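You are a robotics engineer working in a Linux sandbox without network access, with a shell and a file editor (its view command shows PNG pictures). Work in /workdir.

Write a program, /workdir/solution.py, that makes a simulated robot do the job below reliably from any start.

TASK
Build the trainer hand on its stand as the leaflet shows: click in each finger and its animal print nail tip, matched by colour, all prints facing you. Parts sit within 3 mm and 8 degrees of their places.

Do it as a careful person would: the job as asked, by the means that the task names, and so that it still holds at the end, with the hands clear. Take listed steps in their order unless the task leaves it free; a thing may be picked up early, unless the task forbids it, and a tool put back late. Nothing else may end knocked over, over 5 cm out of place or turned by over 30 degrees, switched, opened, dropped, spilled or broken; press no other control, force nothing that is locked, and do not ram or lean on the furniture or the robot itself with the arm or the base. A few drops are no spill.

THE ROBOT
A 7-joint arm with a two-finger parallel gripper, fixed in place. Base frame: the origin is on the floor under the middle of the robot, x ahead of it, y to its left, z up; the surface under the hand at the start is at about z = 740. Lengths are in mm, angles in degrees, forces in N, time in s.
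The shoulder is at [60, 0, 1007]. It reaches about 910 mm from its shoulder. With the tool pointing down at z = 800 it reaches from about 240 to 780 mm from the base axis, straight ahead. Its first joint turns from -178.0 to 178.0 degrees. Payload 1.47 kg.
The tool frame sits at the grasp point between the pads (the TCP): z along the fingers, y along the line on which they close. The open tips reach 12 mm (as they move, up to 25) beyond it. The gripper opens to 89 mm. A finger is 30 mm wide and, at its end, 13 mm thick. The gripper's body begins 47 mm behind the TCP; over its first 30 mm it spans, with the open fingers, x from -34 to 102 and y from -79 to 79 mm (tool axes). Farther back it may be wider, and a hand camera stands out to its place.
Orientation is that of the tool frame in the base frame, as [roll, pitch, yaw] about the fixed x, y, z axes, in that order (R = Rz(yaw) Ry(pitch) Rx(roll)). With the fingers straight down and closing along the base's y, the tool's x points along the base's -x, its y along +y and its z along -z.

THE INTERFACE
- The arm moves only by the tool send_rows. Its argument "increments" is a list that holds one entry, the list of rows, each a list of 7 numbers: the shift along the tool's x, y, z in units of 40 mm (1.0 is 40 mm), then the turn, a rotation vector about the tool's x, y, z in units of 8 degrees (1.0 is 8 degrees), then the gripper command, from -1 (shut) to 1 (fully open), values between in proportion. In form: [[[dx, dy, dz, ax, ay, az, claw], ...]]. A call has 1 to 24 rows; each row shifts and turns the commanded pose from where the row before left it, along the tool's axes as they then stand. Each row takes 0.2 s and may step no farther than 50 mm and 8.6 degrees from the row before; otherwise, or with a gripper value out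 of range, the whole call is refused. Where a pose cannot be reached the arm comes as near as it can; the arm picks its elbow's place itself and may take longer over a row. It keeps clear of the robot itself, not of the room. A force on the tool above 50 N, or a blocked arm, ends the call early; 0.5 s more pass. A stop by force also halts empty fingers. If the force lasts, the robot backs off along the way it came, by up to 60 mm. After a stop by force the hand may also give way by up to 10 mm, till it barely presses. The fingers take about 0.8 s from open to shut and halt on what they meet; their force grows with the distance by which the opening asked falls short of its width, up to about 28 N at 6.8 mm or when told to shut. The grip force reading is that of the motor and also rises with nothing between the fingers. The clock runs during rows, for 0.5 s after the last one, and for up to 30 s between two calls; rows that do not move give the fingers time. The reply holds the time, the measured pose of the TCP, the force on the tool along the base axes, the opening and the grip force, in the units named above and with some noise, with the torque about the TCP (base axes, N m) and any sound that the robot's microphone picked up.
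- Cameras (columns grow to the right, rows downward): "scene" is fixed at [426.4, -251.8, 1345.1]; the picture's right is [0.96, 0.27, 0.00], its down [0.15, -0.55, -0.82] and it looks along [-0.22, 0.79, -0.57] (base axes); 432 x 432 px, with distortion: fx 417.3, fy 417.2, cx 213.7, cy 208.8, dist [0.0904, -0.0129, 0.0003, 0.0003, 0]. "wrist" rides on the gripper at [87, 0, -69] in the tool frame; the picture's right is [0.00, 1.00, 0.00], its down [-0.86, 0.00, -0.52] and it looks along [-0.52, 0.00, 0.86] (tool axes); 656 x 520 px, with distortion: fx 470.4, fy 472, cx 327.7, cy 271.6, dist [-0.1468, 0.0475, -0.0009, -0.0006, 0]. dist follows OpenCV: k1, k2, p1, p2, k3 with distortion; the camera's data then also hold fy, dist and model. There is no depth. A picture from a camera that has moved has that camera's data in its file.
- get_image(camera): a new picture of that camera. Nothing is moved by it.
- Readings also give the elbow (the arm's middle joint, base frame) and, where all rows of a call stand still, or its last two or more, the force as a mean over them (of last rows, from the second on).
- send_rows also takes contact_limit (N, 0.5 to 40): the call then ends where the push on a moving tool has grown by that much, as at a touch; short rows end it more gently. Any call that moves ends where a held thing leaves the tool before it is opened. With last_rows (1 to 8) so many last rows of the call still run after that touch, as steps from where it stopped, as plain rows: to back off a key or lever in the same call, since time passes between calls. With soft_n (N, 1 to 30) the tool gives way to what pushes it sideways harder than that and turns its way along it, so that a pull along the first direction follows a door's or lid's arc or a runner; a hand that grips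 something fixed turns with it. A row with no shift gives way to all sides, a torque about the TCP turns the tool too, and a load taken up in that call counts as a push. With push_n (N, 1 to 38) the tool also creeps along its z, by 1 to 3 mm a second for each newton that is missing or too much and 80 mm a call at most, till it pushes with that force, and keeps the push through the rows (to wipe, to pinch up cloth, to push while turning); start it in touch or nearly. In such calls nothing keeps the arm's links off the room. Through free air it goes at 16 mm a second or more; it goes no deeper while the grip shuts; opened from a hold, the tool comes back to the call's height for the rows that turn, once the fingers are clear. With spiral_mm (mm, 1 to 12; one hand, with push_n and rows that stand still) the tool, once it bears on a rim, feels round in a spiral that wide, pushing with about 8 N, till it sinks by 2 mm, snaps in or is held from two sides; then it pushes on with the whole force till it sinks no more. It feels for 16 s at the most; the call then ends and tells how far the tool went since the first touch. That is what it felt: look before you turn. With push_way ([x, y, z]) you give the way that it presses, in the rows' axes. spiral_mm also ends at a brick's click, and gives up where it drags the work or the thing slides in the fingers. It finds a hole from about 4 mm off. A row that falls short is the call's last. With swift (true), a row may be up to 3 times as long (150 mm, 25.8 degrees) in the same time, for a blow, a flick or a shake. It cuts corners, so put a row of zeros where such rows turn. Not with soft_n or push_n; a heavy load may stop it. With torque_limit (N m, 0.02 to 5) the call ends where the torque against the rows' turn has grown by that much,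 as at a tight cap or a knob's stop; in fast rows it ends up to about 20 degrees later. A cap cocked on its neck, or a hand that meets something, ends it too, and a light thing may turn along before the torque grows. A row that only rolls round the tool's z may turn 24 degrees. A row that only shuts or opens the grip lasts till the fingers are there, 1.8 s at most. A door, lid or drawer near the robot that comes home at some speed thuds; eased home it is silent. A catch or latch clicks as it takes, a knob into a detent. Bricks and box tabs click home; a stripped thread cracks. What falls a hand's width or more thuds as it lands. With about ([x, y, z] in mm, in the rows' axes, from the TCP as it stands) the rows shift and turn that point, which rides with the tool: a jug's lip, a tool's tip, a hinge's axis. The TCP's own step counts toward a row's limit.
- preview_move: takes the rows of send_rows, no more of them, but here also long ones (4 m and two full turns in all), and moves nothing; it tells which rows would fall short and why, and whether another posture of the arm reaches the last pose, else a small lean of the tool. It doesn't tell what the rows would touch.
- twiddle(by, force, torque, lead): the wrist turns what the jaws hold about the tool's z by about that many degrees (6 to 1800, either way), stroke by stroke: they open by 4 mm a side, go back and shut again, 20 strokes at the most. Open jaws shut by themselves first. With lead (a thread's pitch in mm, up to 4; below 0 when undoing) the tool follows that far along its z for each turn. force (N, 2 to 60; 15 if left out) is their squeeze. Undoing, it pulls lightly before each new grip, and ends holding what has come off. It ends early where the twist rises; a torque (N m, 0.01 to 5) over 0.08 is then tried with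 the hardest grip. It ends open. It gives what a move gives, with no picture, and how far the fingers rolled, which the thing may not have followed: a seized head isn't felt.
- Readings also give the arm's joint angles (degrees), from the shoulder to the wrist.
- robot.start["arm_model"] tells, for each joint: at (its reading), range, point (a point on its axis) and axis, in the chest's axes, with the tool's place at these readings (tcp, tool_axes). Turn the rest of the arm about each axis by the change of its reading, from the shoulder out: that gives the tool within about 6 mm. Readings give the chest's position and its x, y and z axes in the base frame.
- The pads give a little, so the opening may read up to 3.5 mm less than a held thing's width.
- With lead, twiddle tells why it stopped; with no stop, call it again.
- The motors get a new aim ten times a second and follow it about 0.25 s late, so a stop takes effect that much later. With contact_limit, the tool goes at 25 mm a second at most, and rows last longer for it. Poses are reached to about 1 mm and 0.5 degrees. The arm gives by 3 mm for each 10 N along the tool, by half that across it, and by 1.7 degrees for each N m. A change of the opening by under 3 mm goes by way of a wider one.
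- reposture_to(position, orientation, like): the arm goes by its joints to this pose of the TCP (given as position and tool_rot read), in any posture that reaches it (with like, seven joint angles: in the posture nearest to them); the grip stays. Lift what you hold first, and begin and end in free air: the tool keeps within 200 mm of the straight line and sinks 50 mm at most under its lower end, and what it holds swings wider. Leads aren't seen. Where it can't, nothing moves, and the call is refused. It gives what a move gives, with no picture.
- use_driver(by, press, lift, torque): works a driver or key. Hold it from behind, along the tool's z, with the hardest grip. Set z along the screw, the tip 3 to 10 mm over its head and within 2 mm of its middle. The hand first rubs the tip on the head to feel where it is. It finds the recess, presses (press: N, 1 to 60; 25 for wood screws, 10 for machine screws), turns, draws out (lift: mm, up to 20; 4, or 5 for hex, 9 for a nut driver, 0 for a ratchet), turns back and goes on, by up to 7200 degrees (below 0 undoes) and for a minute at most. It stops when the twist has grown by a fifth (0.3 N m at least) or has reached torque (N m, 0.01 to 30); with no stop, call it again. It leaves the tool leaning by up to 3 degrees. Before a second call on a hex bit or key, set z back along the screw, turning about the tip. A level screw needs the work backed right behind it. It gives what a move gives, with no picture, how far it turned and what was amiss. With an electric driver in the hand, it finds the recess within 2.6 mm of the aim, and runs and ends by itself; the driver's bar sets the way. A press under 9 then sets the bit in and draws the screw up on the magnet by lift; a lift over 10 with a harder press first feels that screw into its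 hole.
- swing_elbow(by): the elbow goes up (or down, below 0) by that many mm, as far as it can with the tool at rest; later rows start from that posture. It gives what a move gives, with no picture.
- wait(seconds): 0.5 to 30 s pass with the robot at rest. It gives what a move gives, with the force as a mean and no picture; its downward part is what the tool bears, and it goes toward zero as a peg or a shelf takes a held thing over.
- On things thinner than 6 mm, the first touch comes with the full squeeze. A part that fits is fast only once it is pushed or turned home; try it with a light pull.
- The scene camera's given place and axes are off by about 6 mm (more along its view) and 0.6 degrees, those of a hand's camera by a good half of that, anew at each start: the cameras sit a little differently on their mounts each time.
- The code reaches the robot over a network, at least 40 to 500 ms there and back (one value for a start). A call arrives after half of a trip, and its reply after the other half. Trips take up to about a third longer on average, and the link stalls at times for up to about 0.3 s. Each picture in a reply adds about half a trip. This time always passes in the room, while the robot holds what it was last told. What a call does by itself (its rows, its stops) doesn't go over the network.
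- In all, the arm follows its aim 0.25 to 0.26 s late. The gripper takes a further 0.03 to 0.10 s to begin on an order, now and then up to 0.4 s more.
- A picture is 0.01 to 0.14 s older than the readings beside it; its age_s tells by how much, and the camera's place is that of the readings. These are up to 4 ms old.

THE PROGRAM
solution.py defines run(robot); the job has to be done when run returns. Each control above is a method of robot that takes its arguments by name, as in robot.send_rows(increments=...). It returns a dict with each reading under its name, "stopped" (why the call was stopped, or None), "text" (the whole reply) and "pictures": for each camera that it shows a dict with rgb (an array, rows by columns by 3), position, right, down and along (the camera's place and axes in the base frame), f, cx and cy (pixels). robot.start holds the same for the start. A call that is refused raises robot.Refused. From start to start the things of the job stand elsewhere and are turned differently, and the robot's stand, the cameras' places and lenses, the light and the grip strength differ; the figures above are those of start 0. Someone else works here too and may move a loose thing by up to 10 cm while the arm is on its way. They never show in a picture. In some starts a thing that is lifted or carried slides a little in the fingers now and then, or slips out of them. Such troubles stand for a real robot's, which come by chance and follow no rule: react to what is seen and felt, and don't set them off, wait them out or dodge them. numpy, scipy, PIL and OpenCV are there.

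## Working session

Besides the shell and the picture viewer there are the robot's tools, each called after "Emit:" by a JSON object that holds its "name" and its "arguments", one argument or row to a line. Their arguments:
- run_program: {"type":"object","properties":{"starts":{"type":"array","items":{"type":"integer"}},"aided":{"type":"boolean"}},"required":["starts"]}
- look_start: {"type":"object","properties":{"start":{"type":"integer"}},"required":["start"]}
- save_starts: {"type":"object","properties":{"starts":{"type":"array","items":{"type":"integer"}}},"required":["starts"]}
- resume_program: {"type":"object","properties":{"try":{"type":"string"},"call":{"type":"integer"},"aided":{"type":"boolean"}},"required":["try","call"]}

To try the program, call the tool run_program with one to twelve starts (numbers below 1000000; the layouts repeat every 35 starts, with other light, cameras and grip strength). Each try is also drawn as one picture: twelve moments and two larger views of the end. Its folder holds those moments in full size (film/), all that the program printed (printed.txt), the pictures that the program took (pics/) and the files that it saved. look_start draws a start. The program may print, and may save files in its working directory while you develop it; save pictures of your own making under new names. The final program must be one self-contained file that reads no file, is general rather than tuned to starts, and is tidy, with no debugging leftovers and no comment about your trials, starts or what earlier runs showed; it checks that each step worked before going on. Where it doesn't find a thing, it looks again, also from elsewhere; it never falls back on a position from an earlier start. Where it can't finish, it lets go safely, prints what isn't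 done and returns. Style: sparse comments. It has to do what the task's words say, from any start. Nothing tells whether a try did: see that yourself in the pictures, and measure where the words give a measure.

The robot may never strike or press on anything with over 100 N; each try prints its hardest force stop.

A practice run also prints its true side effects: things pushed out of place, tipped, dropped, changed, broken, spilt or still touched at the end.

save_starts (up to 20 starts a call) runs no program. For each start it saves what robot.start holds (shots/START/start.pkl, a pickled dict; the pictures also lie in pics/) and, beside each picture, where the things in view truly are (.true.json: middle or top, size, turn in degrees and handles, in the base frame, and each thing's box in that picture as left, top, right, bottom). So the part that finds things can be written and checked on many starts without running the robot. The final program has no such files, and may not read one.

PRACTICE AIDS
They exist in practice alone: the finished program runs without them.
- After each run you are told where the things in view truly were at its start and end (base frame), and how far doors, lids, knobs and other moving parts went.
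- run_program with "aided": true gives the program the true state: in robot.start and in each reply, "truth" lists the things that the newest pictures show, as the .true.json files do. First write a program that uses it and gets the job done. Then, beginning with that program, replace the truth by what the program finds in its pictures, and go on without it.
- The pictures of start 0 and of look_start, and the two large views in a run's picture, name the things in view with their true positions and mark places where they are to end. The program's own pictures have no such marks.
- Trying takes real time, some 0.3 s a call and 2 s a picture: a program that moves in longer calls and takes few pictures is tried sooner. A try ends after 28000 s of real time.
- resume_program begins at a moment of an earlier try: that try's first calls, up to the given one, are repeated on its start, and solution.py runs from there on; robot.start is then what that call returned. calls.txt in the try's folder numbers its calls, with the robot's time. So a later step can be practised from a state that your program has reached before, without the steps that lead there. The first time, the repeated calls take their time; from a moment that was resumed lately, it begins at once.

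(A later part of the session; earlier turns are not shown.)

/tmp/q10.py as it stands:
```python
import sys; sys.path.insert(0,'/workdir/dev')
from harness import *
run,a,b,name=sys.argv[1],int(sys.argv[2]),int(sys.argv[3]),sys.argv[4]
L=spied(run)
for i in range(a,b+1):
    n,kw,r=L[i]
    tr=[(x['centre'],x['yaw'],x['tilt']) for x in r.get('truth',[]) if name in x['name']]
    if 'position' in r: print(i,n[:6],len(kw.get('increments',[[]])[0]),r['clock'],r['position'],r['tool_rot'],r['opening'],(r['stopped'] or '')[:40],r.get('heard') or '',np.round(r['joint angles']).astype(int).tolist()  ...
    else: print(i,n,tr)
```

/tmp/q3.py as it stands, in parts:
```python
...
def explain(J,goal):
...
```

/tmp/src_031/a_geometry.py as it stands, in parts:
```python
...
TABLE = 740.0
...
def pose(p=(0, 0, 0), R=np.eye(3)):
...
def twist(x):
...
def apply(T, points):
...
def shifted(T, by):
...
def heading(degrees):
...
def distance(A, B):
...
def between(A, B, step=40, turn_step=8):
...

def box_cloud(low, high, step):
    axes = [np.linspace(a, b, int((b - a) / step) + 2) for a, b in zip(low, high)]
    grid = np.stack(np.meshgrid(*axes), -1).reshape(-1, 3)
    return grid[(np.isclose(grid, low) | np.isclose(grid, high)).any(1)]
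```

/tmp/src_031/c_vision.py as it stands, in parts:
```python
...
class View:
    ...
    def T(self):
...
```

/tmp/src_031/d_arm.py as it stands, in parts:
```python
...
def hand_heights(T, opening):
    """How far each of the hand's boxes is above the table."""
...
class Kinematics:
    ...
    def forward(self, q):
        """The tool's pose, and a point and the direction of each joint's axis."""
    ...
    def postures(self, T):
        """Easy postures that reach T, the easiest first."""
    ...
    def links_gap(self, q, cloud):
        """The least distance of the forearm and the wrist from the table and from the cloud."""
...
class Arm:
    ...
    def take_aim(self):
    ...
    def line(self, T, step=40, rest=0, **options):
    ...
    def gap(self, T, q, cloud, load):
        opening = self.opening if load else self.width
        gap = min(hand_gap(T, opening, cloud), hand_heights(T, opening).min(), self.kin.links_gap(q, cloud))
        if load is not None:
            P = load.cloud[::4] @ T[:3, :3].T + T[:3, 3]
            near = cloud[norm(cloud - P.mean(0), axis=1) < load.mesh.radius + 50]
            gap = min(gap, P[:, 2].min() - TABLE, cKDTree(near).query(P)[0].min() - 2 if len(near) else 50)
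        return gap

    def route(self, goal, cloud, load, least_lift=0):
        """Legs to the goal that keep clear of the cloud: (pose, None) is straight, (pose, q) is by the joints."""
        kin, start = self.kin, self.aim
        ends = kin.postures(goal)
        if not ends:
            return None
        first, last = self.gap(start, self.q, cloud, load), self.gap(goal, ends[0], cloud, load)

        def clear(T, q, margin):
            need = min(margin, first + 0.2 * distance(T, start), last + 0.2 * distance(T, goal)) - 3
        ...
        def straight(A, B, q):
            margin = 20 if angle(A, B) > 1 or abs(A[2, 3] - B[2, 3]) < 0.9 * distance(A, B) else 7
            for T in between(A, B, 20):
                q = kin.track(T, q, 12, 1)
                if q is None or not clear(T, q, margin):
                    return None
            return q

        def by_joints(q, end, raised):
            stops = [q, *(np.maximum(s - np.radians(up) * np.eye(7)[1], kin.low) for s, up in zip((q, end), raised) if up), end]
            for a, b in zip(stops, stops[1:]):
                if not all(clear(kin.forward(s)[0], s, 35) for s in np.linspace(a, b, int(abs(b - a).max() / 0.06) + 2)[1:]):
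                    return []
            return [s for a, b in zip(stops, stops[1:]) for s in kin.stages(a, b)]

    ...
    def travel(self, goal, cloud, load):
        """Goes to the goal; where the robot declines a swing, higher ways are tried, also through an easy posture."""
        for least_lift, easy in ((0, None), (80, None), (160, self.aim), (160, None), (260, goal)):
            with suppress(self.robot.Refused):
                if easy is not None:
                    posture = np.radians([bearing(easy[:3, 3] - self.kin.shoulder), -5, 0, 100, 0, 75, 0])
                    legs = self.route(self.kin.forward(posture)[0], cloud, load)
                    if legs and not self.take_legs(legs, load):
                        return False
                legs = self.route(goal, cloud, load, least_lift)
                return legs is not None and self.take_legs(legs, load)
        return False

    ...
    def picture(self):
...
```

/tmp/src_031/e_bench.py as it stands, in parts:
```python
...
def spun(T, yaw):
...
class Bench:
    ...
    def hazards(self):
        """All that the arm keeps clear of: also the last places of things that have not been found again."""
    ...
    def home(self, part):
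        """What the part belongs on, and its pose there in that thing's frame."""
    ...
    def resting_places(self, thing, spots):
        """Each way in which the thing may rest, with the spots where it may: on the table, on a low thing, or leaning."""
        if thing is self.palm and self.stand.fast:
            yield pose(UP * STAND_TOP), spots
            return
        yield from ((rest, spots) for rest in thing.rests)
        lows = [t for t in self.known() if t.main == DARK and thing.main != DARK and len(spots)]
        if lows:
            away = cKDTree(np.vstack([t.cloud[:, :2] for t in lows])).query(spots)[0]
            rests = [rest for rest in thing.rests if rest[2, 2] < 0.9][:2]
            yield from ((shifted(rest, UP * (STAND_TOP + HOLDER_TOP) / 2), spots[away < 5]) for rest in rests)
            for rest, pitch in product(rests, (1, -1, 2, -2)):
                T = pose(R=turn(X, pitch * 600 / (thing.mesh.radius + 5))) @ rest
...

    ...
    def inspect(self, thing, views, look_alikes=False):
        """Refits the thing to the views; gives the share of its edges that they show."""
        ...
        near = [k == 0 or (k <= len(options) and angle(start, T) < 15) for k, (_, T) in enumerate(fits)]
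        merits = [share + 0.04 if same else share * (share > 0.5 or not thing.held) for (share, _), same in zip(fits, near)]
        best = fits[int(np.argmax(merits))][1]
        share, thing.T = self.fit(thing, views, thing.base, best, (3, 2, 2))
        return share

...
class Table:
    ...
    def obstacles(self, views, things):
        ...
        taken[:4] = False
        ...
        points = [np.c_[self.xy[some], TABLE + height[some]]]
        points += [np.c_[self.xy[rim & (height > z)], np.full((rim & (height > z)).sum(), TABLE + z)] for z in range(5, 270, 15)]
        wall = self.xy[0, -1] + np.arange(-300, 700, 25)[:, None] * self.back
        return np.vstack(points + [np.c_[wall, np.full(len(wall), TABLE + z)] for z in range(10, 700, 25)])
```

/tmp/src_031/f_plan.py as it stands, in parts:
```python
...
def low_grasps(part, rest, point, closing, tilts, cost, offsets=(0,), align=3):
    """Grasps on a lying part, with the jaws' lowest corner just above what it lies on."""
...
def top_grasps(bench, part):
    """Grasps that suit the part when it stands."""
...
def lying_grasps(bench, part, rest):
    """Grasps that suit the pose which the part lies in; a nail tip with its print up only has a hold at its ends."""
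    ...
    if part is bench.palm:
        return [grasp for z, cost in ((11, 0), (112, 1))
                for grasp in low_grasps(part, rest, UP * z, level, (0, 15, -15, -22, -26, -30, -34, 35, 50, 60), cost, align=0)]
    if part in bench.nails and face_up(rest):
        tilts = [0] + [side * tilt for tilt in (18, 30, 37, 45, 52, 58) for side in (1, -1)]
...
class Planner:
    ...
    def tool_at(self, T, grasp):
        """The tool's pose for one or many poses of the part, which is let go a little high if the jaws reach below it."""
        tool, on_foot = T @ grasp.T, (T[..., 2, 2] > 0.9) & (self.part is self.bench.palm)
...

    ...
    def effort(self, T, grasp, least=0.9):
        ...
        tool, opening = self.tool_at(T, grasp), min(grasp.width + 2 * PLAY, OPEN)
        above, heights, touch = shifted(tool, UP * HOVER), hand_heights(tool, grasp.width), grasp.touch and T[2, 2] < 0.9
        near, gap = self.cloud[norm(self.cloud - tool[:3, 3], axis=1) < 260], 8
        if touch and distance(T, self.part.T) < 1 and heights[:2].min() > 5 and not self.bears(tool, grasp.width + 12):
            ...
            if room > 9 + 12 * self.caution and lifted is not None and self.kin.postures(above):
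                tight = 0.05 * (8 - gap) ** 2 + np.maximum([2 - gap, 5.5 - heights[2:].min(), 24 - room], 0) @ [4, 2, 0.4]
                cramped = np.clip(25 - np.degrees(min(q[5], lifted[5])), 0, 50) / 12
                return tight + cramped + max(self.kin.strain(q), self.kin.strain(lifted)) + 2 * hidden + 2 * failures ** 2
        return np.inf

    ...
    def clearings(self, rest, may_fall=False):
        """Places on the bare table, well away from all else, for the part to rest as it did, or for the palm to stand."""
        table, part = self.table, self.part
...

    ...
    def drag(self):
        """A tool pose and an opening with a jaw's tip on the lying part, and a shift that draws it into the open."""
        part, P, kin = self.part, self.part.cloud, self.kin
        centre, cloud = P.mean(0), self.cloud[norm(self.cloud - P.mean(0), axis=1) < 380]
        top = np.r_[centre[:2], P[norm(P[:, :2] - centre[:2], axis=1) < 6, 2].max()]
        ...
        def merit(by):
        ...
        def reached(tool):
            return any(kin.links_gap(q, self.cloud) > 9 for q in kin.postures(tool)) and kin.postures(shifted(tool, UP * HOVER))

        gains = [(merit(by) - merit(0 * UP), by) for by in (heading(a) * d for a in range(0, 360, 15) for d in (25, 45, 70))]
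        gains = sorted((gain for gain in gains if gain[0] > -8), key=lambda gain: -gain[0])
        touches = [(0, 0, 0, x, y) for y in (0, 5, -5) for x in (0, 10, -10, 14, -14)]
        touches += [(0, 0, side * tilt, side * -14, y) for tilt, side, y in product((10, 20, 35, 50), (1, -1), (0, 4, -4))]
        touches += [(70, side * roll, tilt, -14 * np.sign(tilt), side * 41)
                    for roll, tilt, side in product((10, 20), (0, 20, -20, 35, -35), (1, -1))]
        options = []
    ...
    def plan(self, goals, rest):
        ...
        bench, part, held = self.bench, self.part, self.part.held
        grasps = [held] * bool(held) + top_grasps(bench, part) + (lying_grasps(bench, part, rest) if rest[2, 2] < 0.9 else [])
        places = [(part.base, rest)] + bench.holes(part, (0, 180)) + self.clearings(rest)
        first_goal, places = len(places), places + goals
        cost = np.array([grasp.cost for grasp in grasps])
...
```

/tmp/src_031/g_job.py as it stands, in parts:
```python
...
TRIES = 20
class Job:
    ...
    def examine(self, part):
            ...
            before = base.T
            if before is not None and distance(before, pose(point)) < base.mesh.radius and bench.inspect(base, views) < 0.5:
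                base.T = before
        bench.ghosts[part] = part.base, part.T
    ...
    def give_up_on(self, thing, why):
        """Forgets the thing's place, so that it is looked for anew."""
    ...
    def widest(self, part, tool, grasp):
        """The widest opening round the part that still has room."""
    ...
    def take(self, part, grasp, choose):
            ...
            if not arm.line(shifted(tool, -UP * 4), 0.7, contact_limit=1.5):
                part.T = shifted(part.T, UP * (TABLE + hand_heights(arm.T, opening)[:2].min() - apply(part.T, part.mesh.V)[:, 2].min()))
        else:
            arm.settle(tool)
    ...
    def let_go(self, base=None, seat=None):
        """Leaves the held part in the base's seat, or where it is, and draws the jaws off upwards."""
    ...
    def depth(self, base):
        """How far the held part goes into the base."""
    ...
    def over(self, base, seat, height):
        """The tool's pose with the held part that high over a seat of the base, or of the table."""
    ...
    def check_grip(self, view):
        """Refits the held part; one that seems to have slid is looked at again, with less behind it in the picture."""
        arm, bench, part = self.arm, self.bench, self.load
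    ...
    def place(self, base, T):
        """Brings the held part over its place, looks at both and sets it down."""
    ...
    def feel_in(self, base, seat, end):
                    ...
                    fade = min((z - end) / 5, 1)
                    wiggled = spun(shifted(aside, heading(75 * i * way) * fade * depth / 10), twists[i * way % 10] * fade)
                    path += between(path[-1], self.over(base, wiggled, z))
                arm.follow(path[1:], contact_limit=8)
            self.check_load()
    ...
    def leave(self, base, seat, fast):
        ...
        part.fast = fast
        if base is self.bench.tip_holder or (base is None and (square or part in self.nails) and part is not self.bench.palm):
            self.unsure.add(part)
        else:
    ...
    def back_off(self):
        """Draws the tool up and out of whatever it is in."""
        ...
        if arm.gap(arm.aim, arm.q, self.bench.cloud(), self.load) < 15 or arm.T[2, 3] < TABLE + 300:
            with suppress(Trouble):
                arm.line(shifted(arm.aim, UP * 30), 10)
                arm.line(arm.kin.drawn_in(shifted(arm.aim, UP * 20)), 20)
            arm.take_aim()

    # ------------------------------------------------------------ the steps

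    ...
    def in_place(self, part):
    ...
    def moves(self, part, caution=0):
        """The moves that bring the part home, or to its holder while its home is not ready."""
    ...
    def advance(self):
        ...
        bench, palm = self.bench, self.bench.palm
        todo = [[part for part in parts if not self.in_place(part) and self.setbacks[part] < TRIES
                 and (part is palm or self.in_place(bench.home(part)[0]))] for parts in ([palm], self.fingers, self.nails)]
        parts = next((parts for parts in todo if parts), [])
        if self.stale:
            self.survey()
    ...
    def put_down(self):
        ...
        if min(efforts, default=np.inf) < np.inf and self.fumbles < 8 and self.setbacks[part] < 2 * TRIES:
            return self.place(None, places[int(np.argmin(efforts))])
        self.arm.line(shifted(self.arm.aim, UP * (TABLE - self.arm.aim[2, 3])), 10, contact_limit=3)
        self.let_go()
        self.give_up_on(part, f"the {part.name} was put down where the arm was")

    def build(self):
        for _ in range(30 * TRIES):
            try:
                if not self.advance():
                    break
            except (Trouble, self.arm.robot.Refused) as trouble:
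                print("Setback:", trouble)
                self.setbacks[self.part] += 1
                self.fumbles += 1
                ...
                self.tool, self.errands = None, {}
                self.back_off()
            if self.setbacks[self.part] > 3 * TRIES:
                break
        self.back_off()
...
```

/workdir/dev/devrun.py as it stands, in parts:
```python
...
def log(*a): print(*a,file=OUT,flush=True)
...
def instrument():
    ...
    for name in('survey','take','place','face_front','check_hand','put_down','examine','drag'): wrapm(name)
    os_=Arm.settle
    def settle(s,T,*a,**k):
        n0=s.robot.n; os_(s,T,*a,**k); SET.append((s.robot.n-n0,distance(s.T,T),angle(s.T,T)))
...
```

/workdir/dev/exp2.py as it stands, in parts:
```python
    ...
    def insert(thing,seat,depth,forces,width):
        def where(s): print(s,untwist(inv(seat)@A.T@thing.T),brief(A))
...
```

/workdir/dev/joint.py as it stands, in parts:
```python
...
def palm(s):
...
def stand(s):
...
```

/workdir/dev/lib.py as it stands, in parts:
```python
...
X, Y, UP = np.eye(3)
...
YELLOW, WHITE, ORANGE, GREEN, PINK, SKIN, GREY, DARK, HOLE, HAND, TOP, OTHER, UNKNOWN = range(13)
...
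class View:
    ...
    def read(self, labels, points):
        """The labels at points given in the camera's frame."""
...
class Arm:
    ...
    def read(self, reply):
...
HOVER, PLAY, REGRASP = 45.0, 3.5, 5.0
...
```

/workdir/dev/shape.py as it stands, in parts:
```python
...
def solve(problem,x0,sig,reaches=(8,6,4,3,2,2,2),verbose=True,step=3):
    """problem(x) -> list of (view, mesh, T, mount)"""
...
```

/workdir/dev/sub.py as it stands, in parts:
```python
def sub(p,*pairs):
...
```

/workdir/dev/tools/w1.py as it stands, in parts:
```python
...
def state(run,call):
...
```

```bash
cd /workdir/dev; /tmp/py /tmp/q10.py 031_start157 16 24 thumb j | cut -c1-150; cat > /tmp/q14.py <<'E'
import sys; sys.path.insert(0,'/tmp')
from q3 import *
def takes(run,call,c,verbose=True):
    J,v,L=state(run,call); A=J.arm; p=J.bench.fingers[c]
    if J.bench.palm.base is None and not J.bench.stand.fast: J.errands={}
    g=J.moves(p)[0][0]; tool=p.T@g.T; A.width=J.widest(p,tool,g); goal=shifted(tool,UP*HOVER); print('---',run,call); explain(J,goal)
    for ll in (0,80,160):
        R=A.route(goal,J.bench.hazards(),None,ll)
        print(ll,R and [(T[:3,3].round(),None if q is None else np.degrees(q).round()) for T,q in R])
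takes('031_start157',17,0); takes('031_start157',20,0); takes('031_start158',256,4); takes('031_start159',94,1)
E
/tmp/py /tmp/q14.py | sed 's/array//g; s/np.float64//g; s/  */ /g'
```

```text
16 send_r 2 56.9 [357.1, 257.4, 924.5] [-179.8, 3.9, 21.2] 88.8   [44, -9, -4, 133, 1, 59, 19] []
17 get_image []
18 send_r 7 79.7 [434.1, 322.3, 1121.0] [179.9, -9.9, 40.8] 37.4   [44, -5, -3, 100, 0, 75, 0] []
19 repost 0 83.0 [-3.3, 488.5, 1121.0] [-179.9, -9.9, 97.4] 37.4   [90, -5, 7, 100, 1, 75, -1] []
20 send_r 2 84.2 [-2.6, 488.6, 1121.2] [-179.8, -9.9, 97.3] 37.4   [90, -5, 7, 100, 1, 75, -1] []
21 send_r 3 101.5 [-2.7, 488.6, 1121.2] [179.6, -9.9, 97.4] 37.4   [90, -5, 7, 100, 0, 75, 0] []
22 send_r 3 103.8 [-2.7, 488.7, 1121.2] [179.6, -9.9, 97.4] 37.4   [90, -5, 7, 100, 0, 75, 0] []
23 repost 0 128.3 [17.7, 438.9, 815.8] [-179.7, -32.1, -167.7] 37.4   [76, 17, 7, 125, 34, 56, -134] []
24 send_r 2 129.4 [17.7, 439.1, 816.1] [-179.7, -32.0, -167.8] 37.4   [76, 17, 7, 125, 34, 56, -134] []
--- 031_start157 17
goal [ 4.16 435.49 812.87] tilt 58.0 ends [([133., 26., -13., 123., -53., 68., 146.])] q [ 44. -9. -4. 133. 1. 59. 19.]
first 40.0 last [(33.47943585355812)] hand 33.47943585355812 links [100] nogh [(33.47943585355812)]
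30 [ 0. 0. 30.] (([130., 21., -9., 124., -54., 72., 144.]), 40, 100)
60 [ 0. 0. 60.] (([130., 18., -8., 124., -54., 75., 141.]), 40, 100)
100 [ 0. 0. 100.] (([130., 13., -8., 123., -53., 79., 137.]), 40, 100)
150 [ 0. 0. 150.] (([130., 8., -8., 121., -52., 84., 132.]), 40, 100)
200 [ 0. 0. 200.] (([131., 4., -7., 118., -52., 89., 127.]), 40, 100)
260 [ 0. 0. 260.] (([131., 1., -7., 112., -52., 95., 121.]), 40, 100)
True
0 [(([ 4., 435., 843.]), ([130., 21., -9., 124., -54., 72., 144.])), (([ 4., 435., 813.]), None)]
80 [(([ 4., 435., 893.]), ([130., 15., -8., 123., -53., 77., 139.])), (([ 4., 435., 813.]), None)]
160 [(([358., 257., 973.]), None), (([ 4., 435., 973.]), ([130., 7., -8., 121., -52., 85., 131.])), (([ 4., 435., 813.]), None)]
--- 031_start157 20
goal [ 4.16 435.49 812.87] tilt 58.0 ends [([133., 26., -13., 123., -53., 68., 146.])] q [ 90. -5. 7. 100. 1. 75. -1.]
first 40.0 last [(33.47943585355812)] hand 33.47943585355812 links [100] nogh [(33.47943585355812)]
30 [ 0. 0. 30.] (([130., 21., -9., 124., -54., 72., 144.]), 40, 100)
60 [ 0. 0. 60.] (([130., 18., -8., 124., -54., 75., 141.]), 40, 100)
100 [ 0. 0. 100.] (([130., 13., -8., 123., -53., 79., 137.]), 40, 100)
150 [ 0. 0. 150.] (([130., 8., -8., 121., -52., 84., 132.]), 40, 100)
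200 [ 0. 0. 200.] (([131., 4., -7., 118., -52., 89., 127.]), 40, 100)
260 [ 0. 0. 260.] (([131., 1., -7., 112., -52., 95., 121.]), 40, 100)
True
0 [(([ 4., 435., 813.]), ([130., 26., -9., 123., -55., 69., 147.]))]
80 [(([ 4., 435., 893.]), ([130., 15., -8., 123., -53., 77., 139.])), (([ 4., 435., 813.]), None)]
160 [(([ 4., 435., 973.]), ([130., 7., -8., 121., -52., 85., 131.])), (([ 4., 435., 813.]), None)]
--- 031_start158 256
goal [238.23 526.61 811.33] tilt 64.0 ends [([104., 47., -15., 93., -50., 76., 136.])] q [ 73. 28. 1. 107. -15. 47. -88.]
first 37.4794654876822 last [(30.424010852206052)] hand 35.481694985064685 links [(30.424010852206052)] nogh [(30.424010852206052)]
30 [ 0. 0. 30.] (([102., 43., -12., 93., -52., 79., 135.]), 40, 30)
60 [ 0. 0. 60.] (([102., 40., -12., 94., -53., 81., 133.]), 40, 30)
100 [ 0. 0. 100.] (([102., 36., -12., 94., -53., 84., 130.]), 40, 30)
150 [ 0. 0. 150.] (([103., 31., -12., 92., -53., 87., 126.]), 40, 30)
200 [ 0. 0. 200.] (([103., 28., -12., 90., -54., 91., 121.]), 40, 30)
260 [ 0. 0. 260.] (([103., 25., -12., 85., -55., 96., 115.]), 40, 30)
False
0 None
80 None
160 [(([ 215., 402., 1291.]), None), (([ 240., 493., 1291.]), ([105., 23., -14., 56., -61., 112., 88.])), (([238., 527., 811.]), None)]
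--- 031_start159 94
goal [259.81 472.8 816.12] tilt 32.0 ends [([ 85., 31., -8., 103., -27., 65., 133.])] q [ 56. 2. 9. 119. -0. 60. -72.]
first 34.3893302369673 last [(11.269659666877523)] hand 11.269659666877523 links [(91.00895350509154)] nogh [(11.269659666877523)]
30 [ 0. 0. 30.] (([ 83., 28., -6., 102., -27., 69., 132.]), 3, 100)
60 [ 0. 0. 60.] (([ 83., 25., -5., 101., -27., 72., 130.]), 0, 100)
100 [ 0. 0. 100.] (([ 83., 22., -5., 99., -27., 77., 128.]), 12, 100)
150 [ 0. 0. 150.] (([ 84., 20., -5., 94., -26., 83., 125.]), 40, 100)
200 [ 0. 0. 200.] (([ 84., 18., -5., 88., -26., 90., 122.]), 40, 100)
260 [ 0. 0. 260.] (([ 84., 18., -5., 78., -26., 99., 119.]), 40, 100)
False
0 None
80 None
160 None
```

```bash
cd /workdir/dev; cat > /tmp/e9.py <<'E'
import sys; sys.path.insert(0,'/workdir/dev')
from sub import sub
sub('d_arm.py',
('''cKDTree(near).query(P)[0].min() - 2 if len(near) else 50)
''','''cKDTree(near).query(P)[0].min() + 2 if len(near) else 50)
'''),
('''    def route(self, goal, cloud, load, least_lift=0):
''','''    def route(self, goal, cloud, load, least_lift=0, care=1.0):
'''),
('''            margin = 20 if angle''','''            margin = 22 * care if angle'''),
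('''clear(kin.forward(s)[0], s, 35) for s in np.linspace(a, b, int(abs(b - a).max() / 0.06) + 2)[1:]):
''','''clear(kin.forward(s)[0], s, 37 * care) for s in np.linspace(a, b, int(abs(b - a).max() / 0.06) + 2)[1:]):
'''),
('''                legs = self.route(goal, cloud, load, least_lift)
''','''                legs = self.route(goal, cloud, load, least_lift) or self.route(goal, cloud, load, least_lift, 0.6)
'''))
E
/tmp/py /tmp/e9.py; ./build.sh; cat > /tmp/q14.py <<'E'
import sys; sys.path.insert(0,'/tmp')
from q3 import *
def show(R): print(R and [(T[:3,3].round(),None if q is None else np.degrees(q).round()) for T,q in R])
for call in (365,395,490,514):
    J,v,L=state('031_start156',call); A=J.arm; p=J.load; J.failed=[]; g,b,T=J.moves(p)[0]; seat=inv(b.T)@T if b else T
    print('---',call,b and b.name); show(A.route(J.over(b,seat,J.depth(b)+25),J.bench.hazards(),p))
for run,call,c in (('031_start156',101,1),('031_start158',256,4)):
    J,v,L=state(run,call); A=J.arm; p=J.bench.fingers[c]; g=J.moves(p)[0][0]; tool=p.T@g.T; A.width=J.widest(p,tool,g); goal=shifted(tool,UP*HOVER)
    show(A.route(goal,J.bench.hazards(),None,0,.6))
E
/tmp/py /tmp/q14.py | sed 's/array//g; s/np.float64//g; s/  */ /g'; cat src/c_vision.py
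```

```text
--- 365 palm
[(([ 337., 600., 1048.]), None), (([ 279., 569., 1016.]), ([68., 34., 0., 60., 2., 91., 18.])), (([ 257., 541., 1048.]), ([ 84., 35., -5., 57., -23., 103., 118.])), (([257., 542., 923.]), None)]
--- 395 palm
[(([ 415., 493., 1063.]), None), (([ 261., 542., 1063.]), ([ 69., 21., 0., 74., 0., 85., -69.])), (([261., 542., 939.]), None)]
--- 490 palm
[(([ 429., 323., 1076.]), None), (([ 241., 536., 1076.]), ([105., 13., -12., 106., -72., 79., -74.])), (([241., 536., 913.]), None)]
--- 514 palm
[(([ 481., 266., 1072.]), None), (([374., 369., 988.]), ([ 49., 18., -1., 89., 3., 92., -105.])), (([ 243., 537., 1072.]), ([ 93., 11., -7., 95., -43., 74., -88.])), (([243., 537., 919.]), None)]
[(([206., 601., 841.]), None), (([164., 599., 841.]), ([111., 44., -16., 93., -59., 68., 131.])), (([164., 599., 811.]), None)]
[(([248., 524., 841.]), None), (([238., 527., 841.]), ([102., 43., -12., 93., -52., 79., 135.])), (([238., 527., 811.]), None)]
# ---------------------------------------------------------------- pictures

CAMERA = pose([86.8, 0, -69.5], turn(Y, -31.16) @ turn(UP, 90))


def looking(target, azimuth, elevation, away):
    """The tool pose from which the wrist camera looks at the target."""
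    along = heading(azimuth) * np.cos(np.radians(elevation)) - UP * np.sin(np.radians(elevation))
    right = heading(azimuth + 90)
    return pose(target - along * away, np.stack([right, np.cross(along, right), along], 1)) @ inv(CAMERA)


def log_colours(rgb):
    """Log R/G, log B/G and log G."""
    log = np.log(cv2.GaussianBlur(rgb.astype(np.float32), (0, 0), 0.8) + 3)
    return np.dstack([log[..., 0] - log[..., 1], log[..., 2] - log[..., 1], log[..., 1]])


def table_tint(views):
    """The log colour of the table, which is the greenest large thing in the views."""
    some = np.vstack([log_colours(view.rgb)[::4, ::4].reshape(-1, 3) for view in views])
    red = some @ [1, 0.2, 0]
    tint = np.median(some[red < np.percentile(red, 35)], 0)
    for _ in range(3):
        tint = np.median(some[(abs(red - tint @ [1, 0.2, 0]) < 0.04) & (abs(some[:, 1] - tint[1]) < 0.25)], 0)
    return tint


def label_pixels(rgb, tint):
    """Each pixel's material, judged against the table's colour."""
    a, blue, light = np.moveaxis(log_colours(rgb) - tint, -1, 0)
    red = a + 0.2 * blue
    neutral = (red > 0) & (red < 0.27) & (blue > -0.06)
    raw = np.log(cv2.GaussianBlur(rgb.mean(2, dtype=np.float32), (0, 0), 0.5) + 10)
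    closed, opened = (cv2.morphologyEx(raw, way, np.ones((5, 5))) for way in (cv2.MORPH_CLOSE, cv2.MORPH_OPEN))
    striped = cv2.medianBlur(closed - opened, 3) > 0.25
    rules = [(TOP, (abs(red) < 0.06) & (abs(blue) < 0.22)), (GREEN, (red < -0.1) & (blue < -0.08)),
             (WHITE, neutral & ((light > -0.5) | striped)), (DARK, neutral), (PINK, (red > 0.45) & (blue > 0.17)),
             (ORANGE, a > 0.54), (YELLOW, (a > 0.2) & (blue < -0.28)), (SKIN, (red > 0.27) & (blue < 0.2))]
    return np.select([hit for _, hit in rules], [label for label, _ in rules], OTHER).astype(np.uint8)


class View:
    """A picture of the wrist camera; mount is the error of that camera's given place."""

    def __init__(self, picture, opening, mount, tint):
        axes = np.stack([picture["right"], picture["down"], picture["along"]], 1)
        self.given = pose(picture["position"], Rotation.from_matrix(axes).as_matrix())
        self.tool, self.opening, self.mount, self.tint = self.given @ inv(CAMERA), opening, mount, tint
        self.f = np.array([picture["f"], picture.get("fy", picture["f"])])
        self.centre = np.array([picture["cx"], picture["cy"]])
        self.dist = np.array(picture.get("dist", np.zeros(5)), float)
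        self.rgb = picture["rgb"]
        self.size = np.array(self.rgb.shape[1::-1])
        self.hand = jaws_mesh(opening)

    @cached_property
    def labels(self):
        return label_pixels(self.rgb, self.tint)

    @cached_property
    def image(self):
        """The picture with the table's brightness at 100 and the shadows opened up."""
        return 200 * np.sqrt(cv2.GaussianBlur(self.rgb.astype(np.float32), (0, 0), 0.6) / np.exp(self.tint[2]))

    @property
    def T(self):
        return self.given @ self.mount

    def pixels(self, points):
        """Pixels of points given in the camera's frame."""
        x, y = np.moveaxis(points[..., :2] / np.maximum(points[..., 2:], 1), -1, 0)
        r = np.minimum(x * x + y * y, 1.5)
        k1, k2, p1, p2, k3 = self.dist.tolist()
        gain = 1 + r * (k1 + r * (k2 + r * k3))
        u = x * gain + 2 * p1 * x * y + p2 * (r + 2 * x * x)
        v = y * gain + p1 * (r + 2 * y * y) + 2 * p2 * x * y
        return np.stack([u, v], -1) * self.f + self.centre

    def project(self, points):
        return self.pixels(apply(inv(self.T), points))

    def inside(self, uv, margin=4):
        return ((uv > margin) & (uv < self.size - 1 - margin)).all(-1)

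    def parent(self, thing):
        """The frame that the thing's pose is given in, seen from the camera."""
        return inv(self.T) @ self.tool if thing.held else inv(self.T)

    def silhouette(self, points, margin):
        mask = np.zeros(self.labels.shape, np.uint8)
        if points[:, 2].max() > 20:
            hull = cv2.convexHull(np.clip(self.pixels(points), -3000, 3000).astype(np.int32))
            cv2.fillConvexPoly(mask, hull, 1)
            cv2.polylines(mask, [hull], True, 1, 2 * margin)
        return mask > 0

    def unexplained(self, things):
        """The labels, but for those of the jaws and of the given things."""
        labels = self.labels.copy()
        for box in self.hand.V.reshape(-1, 16, 3):
            labels[self.silhouette(apply(inv(self.T) @ self.tool, box), 5)] = UNKNOWN
        for thing in things:
            own = np.isin(self.labels, (DARK, WHITE)) if thing.main == DARK else self.labels != TOP
            labels[own & self.silhouette(apply(self.parent(thing) @ thing.T, thing.mesh.V), 2)] = UNKNOWN
        return labels

    def read(self, labels, points):
        """The labels at points given in the camera's frame."""
        uv = self.pixels(points)
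        seen = self.inside(uv, 0) & (points[..., 2] > 20)
        uv = (uv * seen[..., None] + 0.5).astype(int)
        return np.where(seen, labels[uv[..., 1], uv[..., 0]], UNKNOWN)

    def cast(self, things, rays):
        """Depth, material and normal of what each ray meets first; material -1 is the background."""
        depth, material, normal = np.full(len(rays), np.inf), np.full(len(rays), -1), np.zeros((len(rays), 3))
        bodies = [(t.mesh, self.parent(t) @ t.T) for t in things] + [(self.hand, inv(self.T) @ self.tool)]
        directions = unit(np.c_[rays, np.ones(len(rays))])
        for mesh, T in bodies:
            middle = apply(T, mesh.middle)
            if norm(np.cross(directions, middle), axis=1).min(initial=np.inf) > mesh.radius:
                continue
            face, z = mesh.cast(T, rays)
            first = z < depth
            depth[first], material[first] = z[first], mesh.material[face[first]]
            normal[first] = mesh.N[face[first]] @ T[:3, :3].T
        return depth, material, normal


def outline(view, thing, others, step):
    """Points on the thing's visible edges: in the camera's frame, as pixels, their normals, the materials beside them."""
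    mesh, T = thing.mesh, view.parent(thing) @ thing.T
    front = mesh.facing(inv(T)[:3, 3])[mesh.sides]
    edges = mesh.edges[(front[:, 0] != front[:, 1]) | (mesh.sharp & front[:, 0])]
    A, B = apply(T, mesh.V[edges[:, 0]]), apply(T, mesh.V[edges[:, 1]])
    length = np.minimum(norm(view.pixels(A) - view.pixels(B), axis=1), 1000) + 1e-9
    total = np.cumsum(length)
    at = np.arange(step / 2, total[-1], step)
    k = np.searchsorted(total, at)
    P = B[k] + ((total[k] - at) / length[k])[:, None] * (A - B)[k]
    uv = view.pixels(P)
    normal = unit(view.pixels(P + 0.01 * (B - A)[k]) - uv)[:, ::-1] * [1, -1]
    ok = view.inside(uv) & (P[:, 2] > 20)
    P, uv, normal = P[ok], uv[ok], normal[ok]
    rays = P[:, :2] / P[:, 2:] + np.array([-0.3, 0.3, -2, 2])[:, None, None] * normal / view.f
    depth, material, N = view.cast([thing] + [t for t in others if t is not thing], rays.reshape(-1, 2))
    depth, material, N = depth.reshape(4, -1), material.reshape(4, -1), N.reshape(4, -1, 3)
    ok = (depth[:2].max(0) > P[:, 2] - 0.6) & (depth[:2].min(0) > P[:, 2] - 3) & (material[:2] == material[2:]).all(0)
    ok &= (material[0] != material[1]) | ((N[2] * N[3]).sum(1) < 0.8) | (abs(np.diff(np.minimum(depth[:2], 1e4), axis=0))[0] > 15)
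    ok &= apply(view.T, P)[:, 2] > TABLE - 1.5
    return P[ok], uv[ok], normal[ok], material[:2, ok]


def find_edges(view, uv, normal, materials, reach):
    """Rows of how far along its normal each point finds a fitting edge, how clear it is, and the same at each half pixel."""
    s = np.arange(-reach - 3, reach + 3.01, 0.5)
    line = (uv[:, None] + s[:, None] * normal[:, None]).astype(np.float32)
    along = (normal[:, ::-1] * [1, -1])[:, None].astype(np.float32)
    profile = np.mean([cv2.remap(view.image, line + k * along, None, cv2.INTER_CUBIC, borderMode=cv2.BORDER_REPLICATE)
                       for k in (-1, 0, 1)], 0)
    slope = norm(profile[:, 7:-5] - profile[:, 5:-7], axis=2)
    labels = cv2.remap(view.labels, line, None, cv2.INTER_NEAREST, borderMode=cv2.BORDER_REPLICATE)
    sides = []
    for own, other, starts in ((0, 1, (0, 2)), (1, 0, (10, 12))):
        own, other = materials[own, :, None], materials[other, :, None]
        fits = np.where(own < 0, (labels != other) & ((labels != DARK) | (other != HAND)), (labels == own) | (own > DARK))
        fits |= (own == GREY) & ((labels == WHITE) | (labels == DARK)) | (own == DARK) & (labels == WHITE)
        sides.append(np.any([fits[:, k:k + slope.shape[1]] for k in starts], 0))
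    s, gate = s[6:-6], 0.2 + 0.8 * (sides[0] & sides[1])
    peak = np.zeros(slope.shape, bool)
    peak[:, 1:-1] = (slope[:, 1:-1] >= slope[:, 2:]) & (slope[:, 1:-1] > slope[:, :-2])
    score = np.sqrt(slope) * peak * gate * np.exp(-0.7 * (s / reach) ** 2)
    i, k = np.arange(len(uv)), np.clip(score.argmax(1), 1, len(s) - 2)
    a, b, c = slope[i, k - 1], slope[i, k], slope[i, k + 1]
    offset = s[k] + np.clip(0.25 * (a - c) / np.minimum(a - 2 * b + c, -1e-6), -0.5, 0.5)
    clear = np.clip((slope - 2.5) / 8, 0, 1) * gate * peak
    return np.c_[offset, clear[i, k], clear]


def vote(J, clear, spread):
    """The step, of many that are tried, which brings the most points onto edges."""
    steps = np.random.default_rng(0).normal(size=(4000, len(spread)))
    clear = cv2.GaussianBlur(cv2.dilate(np.pad(clear, 1), np.ones((1, 7))), (9, 1), 0)[1:-1]
    at = np.clip(2 * (J * spread) @ steps.T + clear.shape[1] / 2, 0, clear.shape[1] - 1).astype(int)
    return steps[np.take_along_axis(clear, at, 1).sum(0).argmax()] * spread


def refine(targets, others, reaches=(8, 5, 3, 2, 2), mount_doubt=None):
    """Fits (thing, views, doubt) targets, with what is fast to them, to edges; returns the shares of edges found.

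    Doubt is the spread of a thing's present pose: three shifts and three turns about its middle.
    A reach of over 12 pixels is searched by voting. With mount_doubt, the camera's mount is fitted too.
    """
    mount, calibrate = targets[0][1][0].mount, mount_doubt is not None
    spread = np.concatenate([doubt for _, _, doubt in targets] + [mount_doubt if calibrate else np.full(6, 1e-6)])
    moved = np.r_[np.zeros(6 * len(targets)), untwist(mount) if calibrate else np.zeros(6)]
    for reach in reaches:
        rows = [np.zeros((0, len(moved) + 4 * reach + 6))]
        for n, (thing, views, _) in enumerate(targets):
            for view, member in product(views, [thing] + [t for t in others if t.fast and t.base is thing]):
                P, uv, normal, materials = outline(view, member, others, 3 if reach < 4 else 5)
                if not len(P):
                    continue
                zoom = np.maximum(130 / P[:, 2:], 1)
                g = np.stack([((view.pixels(P + 0.01 * e) - uv) * normal).sum(1) * 100 for e in np.eye(3)], 1) / zoom
                parent, J = view.parent(thing), np.zeros((len(P), len(moved)))
                J[:, 6 * n:6 * n + 3] = g @ parent[:3, :3]
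                J[:, 6 * n + 3:6 * n + 6] = np.radians(np.cross(P - apply(parent, thing.middle), g) @ parent[:3, :3])
                J[:, -6:] = -np.c_[g, np.radians(np.cross(P, g))]
                rows.append(np.c_[J, np.full(len(P), n), find_edges(view, uv, normal * zoom, materials, reach + 0.5)])
        J, found, clear = np.split(np.vstack(rows), [len(moved), len(moved) + 3], 1)
        (owner, offset, weight), step = found.T, vote(J, clear, spread) if reach > 12 else np.zeros(len(moved))
        for _ in range(6 * (reach <= 12)):
            w = 0.3 * weight / (1 + ((offset - J @ step) / max(reach / 3, 0.7)) ** 2) ** 2
            step = np.linalg.solve(J.T @ (J * w[:, None]) + np.diag(spread ** -2.0), J.T @ (w * offset) - moved / spread ** 2)
        moved += step
        poses = [pose(t.middle) @ twist(x) @ pose(-t.middle) @ t.T for (t, _, _), x in zip(targets, step.reshape(-1, 6))]
        for (thing, _, _), T in zip(targets, poses):
            thing.T = T
        mount[:] = mount @ twist(step[-6:])
    found = (weight > 0.3) & (abs(offset - J @ step) < 1.2)
    return [found[owner == n].sum() / max((owner == n).sum(), 30) for n in range(len(targets))]


def likeness(thing, poses, sights, n=None):
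    """How well the colours in (view, labels) sights bear out each pose, from 0 to 1; n limits the points."""
    score = np.ones(len(poses))
    for k, (P, N, material) in enumerate(thing.probes):
        halo, rise = material is None, N @ poses[0, 2, :3]
        use = np.flatnonzero((abs(rise) < 0.4 if halo else rise > -0.2) | (n is None))[:n and n * (1 + halo)]
        P, N, hits, total = P[use].astype(np.float32), N[use].astype(np.float32), 0, 0
        for view, labels in sights:
            T = (view.parent(thing) @ poses).astype(np.float32)
            turned = T[:, :3, :3].transpose(0, 2, 1)
            points = P @ turned + T[:, None, :3, 3]
            facing = -np.einsum("ijk,ijk->ij", N @ turned, points) / np.sqrt(np.einsum("ijk,ijk->ij", points, points))
            found = view.read(labels, points)
            seen = (found != UNKNOWN) & (abs(facing) < 0.16 if halo else facing > 0.25)
            hits += (seen & (found != thing.main if halo else found == material[use])).sum(1)
            total += seen.sum(1)
        share = (hits + 0.3 * bool(n)) / (total + 0.03 * len(P) + 0.5)
        score *= share ** 2 if k == 0 or halo else 0.1 + 0.9 * np.minimum(1.5 * share, 1)
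    return score


def uprights(x):
    """Poses on the table for rows of x, y and yaw."""
    T = np.tile(np.eye(4), (len(x), 1, 1))
    T[:, :3, :3] = Rotation.from_euler("z", x[:, 2:], degrees=True).as_matrix()
    T[:, :2, 3], T[:, 2, 3] = x[:, :2], TABLE
    return T


def search(thing, rest, spots, sights):
    """The best few poses of the thing in that resting pose, with its middle over one of the spots."""
    core = apply(rest, thing.points.mean(0))
    rest = shifted(rest, core * [-1, -1, 0])
    points = np.c_[spots, np.full(len(spots), TABLE + core[2])]
    found = np.array([view.read(labels, apply(inv(view.T), points)) for view, labels in sights])
    likely = spots[(found == thing.main).sum(0) > 0.4 * (found != UNKNOWN).sum(0)]
    if not len(likely):
        return []
    spots = spots[cKDTree(likely).query(spots, distance_upper_bound=15)[0] < 15] if thing.mesh.radius > 60 else likely
    yaws = np.arange(0, 360, 7.5 if thing.mesh.radius > 60 else 15.0)
    x = np.c_[np.repeat(spots, len(yaws), 0), np.tile(yaws, len(spots))]
    for n, keep in ((10, max(1500, len(x) // 8)), (40, 60), (None, 60)):
        parts = np.array_split(x, len(x) // 5000 + 1)
        score = np.concatenate([likeness(thing, uprights(part) @ rest, sights, n) for part in parts])
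        x = x[np.argsort(-score)[:keep]]
    best = []
    while len(x) and len(best) < 2:
        top, x = x[0], x[(norm(x[:, :2] - x[0, :2], axis=1) > 15) | (abs(wrap(x[:, 2] - x[0, 2])) > 40)]
        for step in (3, 2, 1.5, 1):
            near = top + (np.mgrid[-1:2, -1:2, -1:2].reshape(3, -1).T * [step, step, 2.5 * step])
            top = near[likeness(thing, uprights(near) @ rest, sights).argmax()]
        best.append(uprights(top[None])[0] @ rest)
    return best
```

```bash
cd /workdir/dev; for f in src/*.py; do awk -v f=$(basename $f) 'length>120{print substr(f,1,1)":"NR":"length}' $f; done | tr '\n' ' '; echo; grep -n " $" src/*.py; /tmp/py -m pyflakes lib.py 2>&1 | head; /tmp/py - <<'E'
import ast,re,collections
s=open('/workdir/dev/lib.py').read(); t=ast.parse(s)
names=collections.Counter(re.findall(r'[A-Za-z_]\w*',s))
for n in ast.walk(t):
    if isinstance(n,(ast.FunctionDef,ast.ClassDef)) and names[n.name]<2: print('unused',n.name)
    if isinstance(n,ast.Name) and isinstance(n.ctx,ast.Store) and names[n.id]<2: print('unused var',n.id,n.lineno)
    if isinstance(n,ast.Attribute) and isinstance(n.ctx,ast.Store) and names[n.attr]<2: print('unused attr',n.attr,n.lineno)
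for f in ast.walk(t):
    if isinstance(f,ast.FunctionDef):
        st=collections.Counter(); ld=collections.Counter()
        for n in ast.walk(f):
            if isinstance(n,ast.Name): (st if isinstance(n.ctx,ast.Store) else ld)[n.id]+=1
        for a in f.args.args: st[a.arg]+=1
        u=[k for k in st if not ld[k] and k not in('_','self')]
        if u: print(f.name,u)
E
```

```text
c:132:122 c:150:130 c:156:125 c:167:122 c:216:126 c:218:121 d:236:128 d:238:132 e:118:122 e:188:124 e:284:129 f:88:128 f:123:122 f:142:121 f:165:122 f:167:122 f:185:122 f:228:128 f:230:125 f:233:123 f:254:126 g:133:124 g:222:136 g:264:122 g:343:122 g:432:126 g:552:123 
src/e_bench.py:20:    return [T @ pivot @ pose(R=turn(X, a) @ turn(Y, b)) @ inv(pivot) 
python3.13: No module named pyflakes
unused box_cloud
unused run
drag ['part']
```

```bash
cd /workdir/dev; cat > /tmp/e9.py <<'E'
import sys; sys.path.insert(0,'/workdir/dev')
from sub import sub
sub('a_geometry.py',('''def box_cloud(low, high, step):
    axes = [np.linspace(a, b, int((b - a) / step) + 2) for a, b in zip(low, high)]
    grid = np.stack(np.meshgrid(*axes), -1).reshape(-1, 3)
    return grid[(np.isclose(grid, low) | np.isclose(grid, high)).any(1)]


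''',''))
sub('c_vision.py',
('''"""Points on the thing's visible edges: in the camera's frame, as pixels, their normals, the materials beside them."""''',
 '''"""Points on the thing's visible edges: in the camera's frame, as pixels, normals, and materials on both sides."""'''),
('''    ok &= (material[0] != material[1]) | ((N[2] * N[3]).sum(1) < 0.8) | (abs(np.diff(np.minimum(depth[:2], 1e4), axis=0))[0] > 15)
''','''    jump = abs(np.diff(np.minimum(depth[:2], 1e4), axis=0))[0]
    ok &= (material[0] != material[1]) | ((N[2] * N[3]).sum(1) < 0.8) | (jump > 15)
'''),
('''"""Rows of how far along its normal each point finds a fitting edge, how clear it is, and the same at each half pixel."""''',
 '''"""For each point: how far along its normal a fitting edge is, how clear, and the clarity at each half pixel."""'''),
('''        fits = np.where(own < 0, (labels != other) & ((labels != DARK) | (other != HAND)), (labels == own) | (own > DARK))
''','''        unlike = (labels != other) & ((labels != DARK) | (other != HAND))
        fits = np.where(own < 0, unlike, (labels == own) | (own > DARK))
'''),
('''            step = np.linalg.solve(J.T @ (J * w[:, None]) + np.diag(spread ** -2.0), J.T @ (w * offset) - moved / spread ** 2)
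''','''            stiffness = J.T @ (J * w[:, None]) + np.diag(spread ** -2.0)
            step = np.linalg.solve(stiffness, J.T @ (w * offset) - moved / spread ** 2)
'''),
('''        poses = [pose(t.middle) @ twist(x) @ pose(-t.middle) @ t.T for (t, _, _), x in zip(targets, step.reshape(-1, 6))]
''','''        poses = [pose(t.middle) @ twist(x) @ pose(-t.middle) @ t.T
                 for (t, _, _), x in zip(targets, step.reshape(-1, 6))]
'''))
sub('d_arm.py',
('''            stops = [q, *(np.maximum(s - np.radians(up) * np.eye(7)[1], kin.low) for s, up in zip((q, end), raised) if up), end]
            for a, b in zip(stops, stops[1:]):
                if not all(clear(kin.forward(s)[0], s, 37 * care) for s in np.linspace(a, b, int(abs(b - a).max() / 0.06) + 2)[1:]):
''','''            high = [np.maximum(s - np.radians(up) * np.eye(7)[1], kin.low) for s, up in zip((q, end), raised) if up]
            stops = [q, *high, end]
            for a, b in zip(stops, stops[1:]):
                way = np.linspace(a, b, int(abs(b - a).max() / 0.06) + 2)[1:]
                if not all(clear(kin.forward(s)[0], s, 37 * care) for s in way):
'''))
sub('e_bench.py',
('@ inv(pivot) \n','@ inv(pivot)\n'),
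('''"""Each way in which the thing may rest, with the spots where it may: on the table, on a low thing, or leaning."""''',
 '''"""Each way in which the thing may rest, and at which spots: on the table, on a low thing, or leaning."""'''),
('''        merits = [share + 0.04 if same else share * (share > 0.5 or not thing.held) for (share, _), same in zip(fits, near)]
''','''        merits = [share + 0.04 if same else share * (share > 0.5 or not thing.held)
                  for (share, _), same in zip(fits, near)]
'''),
('''        points += [np.c_[self.xy[rim & (height > z)], np.full((rim & (height > z)).sum(), TABLE + z)] for z in range(5, 270, 15)]
''','''        for z in range(5, 270, 15):
            points.append(np.insert(self.xy[rim & (height > z)], 2, TABLE + z, axis=1))
'''))
sub('f_plan.py',
('''        return [grasp for z, cost in ((11, 0), (112, 1))
                for grasp in low_grasps(part, rest, UP * z, level, (0, 15, -15, -22, -26, -30, -34, 35, 50, 60), cost, align=0)]
''','''        tilts = (0, 15, -15, -22, -26, -30, -34, 35, 50, 60)
        return [grasp for z, cost in ((11, 0), (112, 1))
                for grasp in low_grasps(part, rest, UP * z, level, tilts, cost, align=0)]
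'''),
('''"""The tool's pose for one or many poses of the part, which is let go a little high if the jaws reach below it."""''',
 '''"""The tool's pose for one or many poses of the part, which is let go higher if the jaws reach below it."""'''),
('''        above, heights, touch = shifted(tool, UP * HOVER), hand_heights(tool, grasp.width), grasp.touch and T[2, 2] < 0.9
''','''        above, heights = shifted(tool, UP * HOVER), hand_heights(tool, grasp.width)
        touch = grasp.touch and T[2, 2] < 0.9
'''),
('''                tight = 0.05 * (8 - gap) ** 2 + np.maximum([2 - gap, 5.5 - heights[2:].min(), 24 - room], 0) @ [4, 2, 0.4]
                cramped = np.clip(25 - np.degrees(min(q[5], lifted[5])), 0, 50) / 12
                return tight + cramped + max(self.kin.strain(q), self.kin.strain(lifted)) + 2 * hidden + 2 * failures ** 2
''','''                tight = np.maximum([2 - gap, 5.5 - heights[2:].min(), 24 - room], 0) @ [4, 2, 0.4]
                cramped = np.clip(25 - np.degrees(min(q[5], lifted[5])), 0, 50) / 12
                strain = max(self.kin.strain(q), self.kin.strain(lifted))
                return 0.05 * (8 - gap) ** 2 + tight + cramped + strain + 2 * hidden + 2 * failures ** 2
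'''),
('''"""Places on the bare table, well away from all else, for the part to rest as it did, or for the palm to stand."""''',
 '''"""Places on the bare table, away from all else, for the part to rest as it did, or for the palm to stand."""'''),
('''        part, P, kin = self.part, self.part.cloud, self.kin
''','''        P, kin = self.part.cloud, self.kin
'''),
('''            return any(kin.links_gap(q, self.cloud) > 9 for q in kin.postures(tool)) and kin.postures(shifted(tool, UP * HOVER))

        gains = [(merit(by) - merit(0 * UP), by) for by in (heading(a) * d for a in range(0, 360, 15) for d in (25, 45, 70))]
''','''            roomy = any(kin.links_gap(q, self.cloud) > 9 for q in kin.postures(tool))
            return roomy and kin.postures(shifted(tool, UP * HOVER))

        shifts = [heading(azimuth) * far for azimuth, far in product(range(0, 360, 15), (25, 45, 70))]
        gains = [(merit(by) - merit(0 * UP), by) for by in shifts]
'''),
('''        touches += [(0, 0, side * tilt, side * -14, y) for tilt, side, y in product((10, 20, 35, 50), (1, -1), (0, 4, -4))]
''','''        touches += [(0, 0, side * tilt, side * -14, y)
                    for tilt, side, y in product((10, 20, 35, 50), (1, -1), (0, 4, -4))]
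'''),
('''        grasps = [held] * bool(held) + top_grasps(bench, part) + (lying_grasps(bench, part, rest) if rest[2, 2] < 0.9 else [])
''','''        grasps = [held] * bool(held) + top_grasps(bench, part)
        grasps += lying_grasps(bench, part, rest) if rest[2, 2] < 0.9 else []
'''))
sub('g_job.py',
('''            if before is not None and distance(before, pose(point)) < base.mesh.radius and bench.inspect(base, views) < 0.5:
''','''            near = before is not None and distance(before, pose(point)) < base.mesh.radius
            if near and bench.inspect(base, views) < 0.5:
'''),
('''                part.T = shifted(part.T, UP * (TABLE + hand_heights(arm.T, opening)[:2].min() - apply(part.T, part.mesh.V)[:, 2].min()))
''','''                floor = TABLE + hand_heights(arm.T, opening)[:2].min()
                part.T = shifted(part.T, UP * (floor - apply(part.T, part.mesh.V)[:, 2].min()))
'''),
('''"""Refits the held part; one that seems to have slid is looked at again, with less behind it in the picture."""''',
 '''"""Refits the held part; one that seems to have slid is looked at again, with less behind it."""''') if False else
('''                    wiggled = spun(shifted(aside, heading(75 * i * way) * fade * depth / 10), twists[i * way % 10] * fade)
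                    path += between(path[-1], self.over(base, wiggled, z))
''','''                    wiggled = shifted(aside, heading(75 * i * way) * fade * depth / 10)
                    path += between(path[-1], self.over(base, spun(wiggled, twists[i * way % 10] * fade), z))
'''),
('''        if base is self.bench.tip_holder or (base is None and (square or part in self.nails) and part is not self.bench.palm):
''','''        may_fall = base is None and (square or part in self.nails) and part is not self.bench.palm
        if may_fall or base is self.bench.tip_holder:
'''),
('''        todo = [[part for part in parts if not self.in_place(part) and self.setbacks[part] < TRIES
                 and (part is palm or self.in_place(bench.home(part)[0]))] for parts in ([palm], self.fingers, self.nails)]
''','''        todo = [[part for part in parts if not self.in_place(part) and self.setbacks[part] < TRIES
                 and (part is palm or self.in_place(bench.home(part)[0]))]
                for parts in ([palm], self.fingers, self.nails)]
'''),
('''            return self.place(None, places[int(np.argmin(efforts))])
        self.arm.line(shifted(self.arm.aim, UP * (TABLE - self.arm.aim[2, 3])), 10, contact_limit=3)
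        self.let_go()
        self.give_up_on(part, f"the {part.name} was put down where the arm was")
''','''            return self.place(None, places[int(np.argmin(efforts))])
        self.put_down_here()
        self.give_up_on(part, f"the {part.name} was put down where the arm was")

    def put_down_here(self):
        with suppress(Trouble):
            self.arm.line(shifted(self.arm.aim, UP * (TABLE - self.arm.aim[2, 3])), 10, contact_limit=3)
        self.arm.take_aim()
        self.let_go()
'''),
('''            except (Trouble, self.arm.robot.Refused) as trouble:
                print("Setback:", trouble)
''','''            except Exception as trouble:
                print("Setback:", trouble)
                self.stale |= not isinstance(trouble, Trouble)
'''),
('''                break
        self.back_off()
        left =''','''                break
        with suppress(Trouble):
            if self.load:
                self.put_down_here()
        self.back_off()
        left ='''))
E
/tmp/py /tmp/e9.py; cat >> harness.py <<'E'
def box_cloud(low, high, step):
    axes = [np.linspace(a, b, int((b - a) / step) + 2) for a, b in zip(low, high)]
    grid = np.stack(np.meshgrid(*axes), -1).reshape(-1, 3)
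    return grid[(np.isclose(grid, low) | np.isclose(grid, high)).any(1)]
E
./build.sh; awk 'length>120{print NR": "$0}' lib.py; /tmp/py - <<'E'
p='/workdir/dev/devrun.py'; s=open(p).read()
s=s.replace("    os_=Arm.settle\n","""    oa=Job.advance
    def advance(s):
        try: return oa(s)
        except Trouble: raise
        except Exception: log('BUG',traceback.format_exc()); raise
    Job.advance=advance
    os_=Arm.settle
""")
open(p,'w').write(s)
E
/tmp/py /tmp/q13.py; tail -32 lib.py
```

```text
1765:         return 0 if base is None else STAND_PEG - STAND_TOP if base is self.bench.stand else -self.load.mesh.V[:, 2].min()
029_start146 890 tiger nail tip [417. 266. 761.] up [] (0, array([ 61., -35.,   0.]), 0) 3s
030_start146 58 leopard nail tip [543. 218. 741.] up ['flip t58 w36'] None 1s
030_start146 188 cheetah nail tip [110. 520. 741.] up ['flip t37 w36'] None 2s
030_start149 168 zebra nail tip [443. 313. 741.] up ['flip t37 w36'] None 2s
029_start146 412 leopard nail tip [ 84. 573. 741.] dn ['table t30 w14', 'tip ho t57 w14', 'thumb t90 w4'] None 1s
029_start143 513 zebra nail tip [301. 415. 937.] dn ['index  t0 w3'] None 0s
029_start143 513 leopard nail tip [367. 278. 740.] up ['table t0 w36', 'flip t52 w36'] None 3s

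    def put_down_here(self):
        with suppress(Trouble):
            self.arm.line(shifted(self.arm.aim, UP * (TABLE - self.arm.aim[2, 3])), 10, contact_limit=3)
        self.arm.take_aim()
        self.let_go()

    def build(self):
        for _ in range(30 * TRIES):
            try:
                if not self.advance():
                    break
            except Exception as trouble:
                print("Setback:", trouble)
                self.stale |= not isinstance(trouble, Trouble)
                self.setbacks[self.part] += 1
                self.fumbles += 1
                self.failed += [self.tool] * (self.tool is not None)
                self.tool, self.errands = None, {}
                self.back_off()
            if self.setbacks[self.part] > 3 * TRIES:
                break
        with suppress(Trouble):
            if self.load:
                self.put_down_here()
        self.back_off()
        left = [part.name for part in [self.bench.palm] + self.fingers + self.nails if not self.in_place(part)]
        print("Not fitted: " + ", ".join(left) if left else "The hand is built.")


def run(robot):
    Job(robot).build()
```

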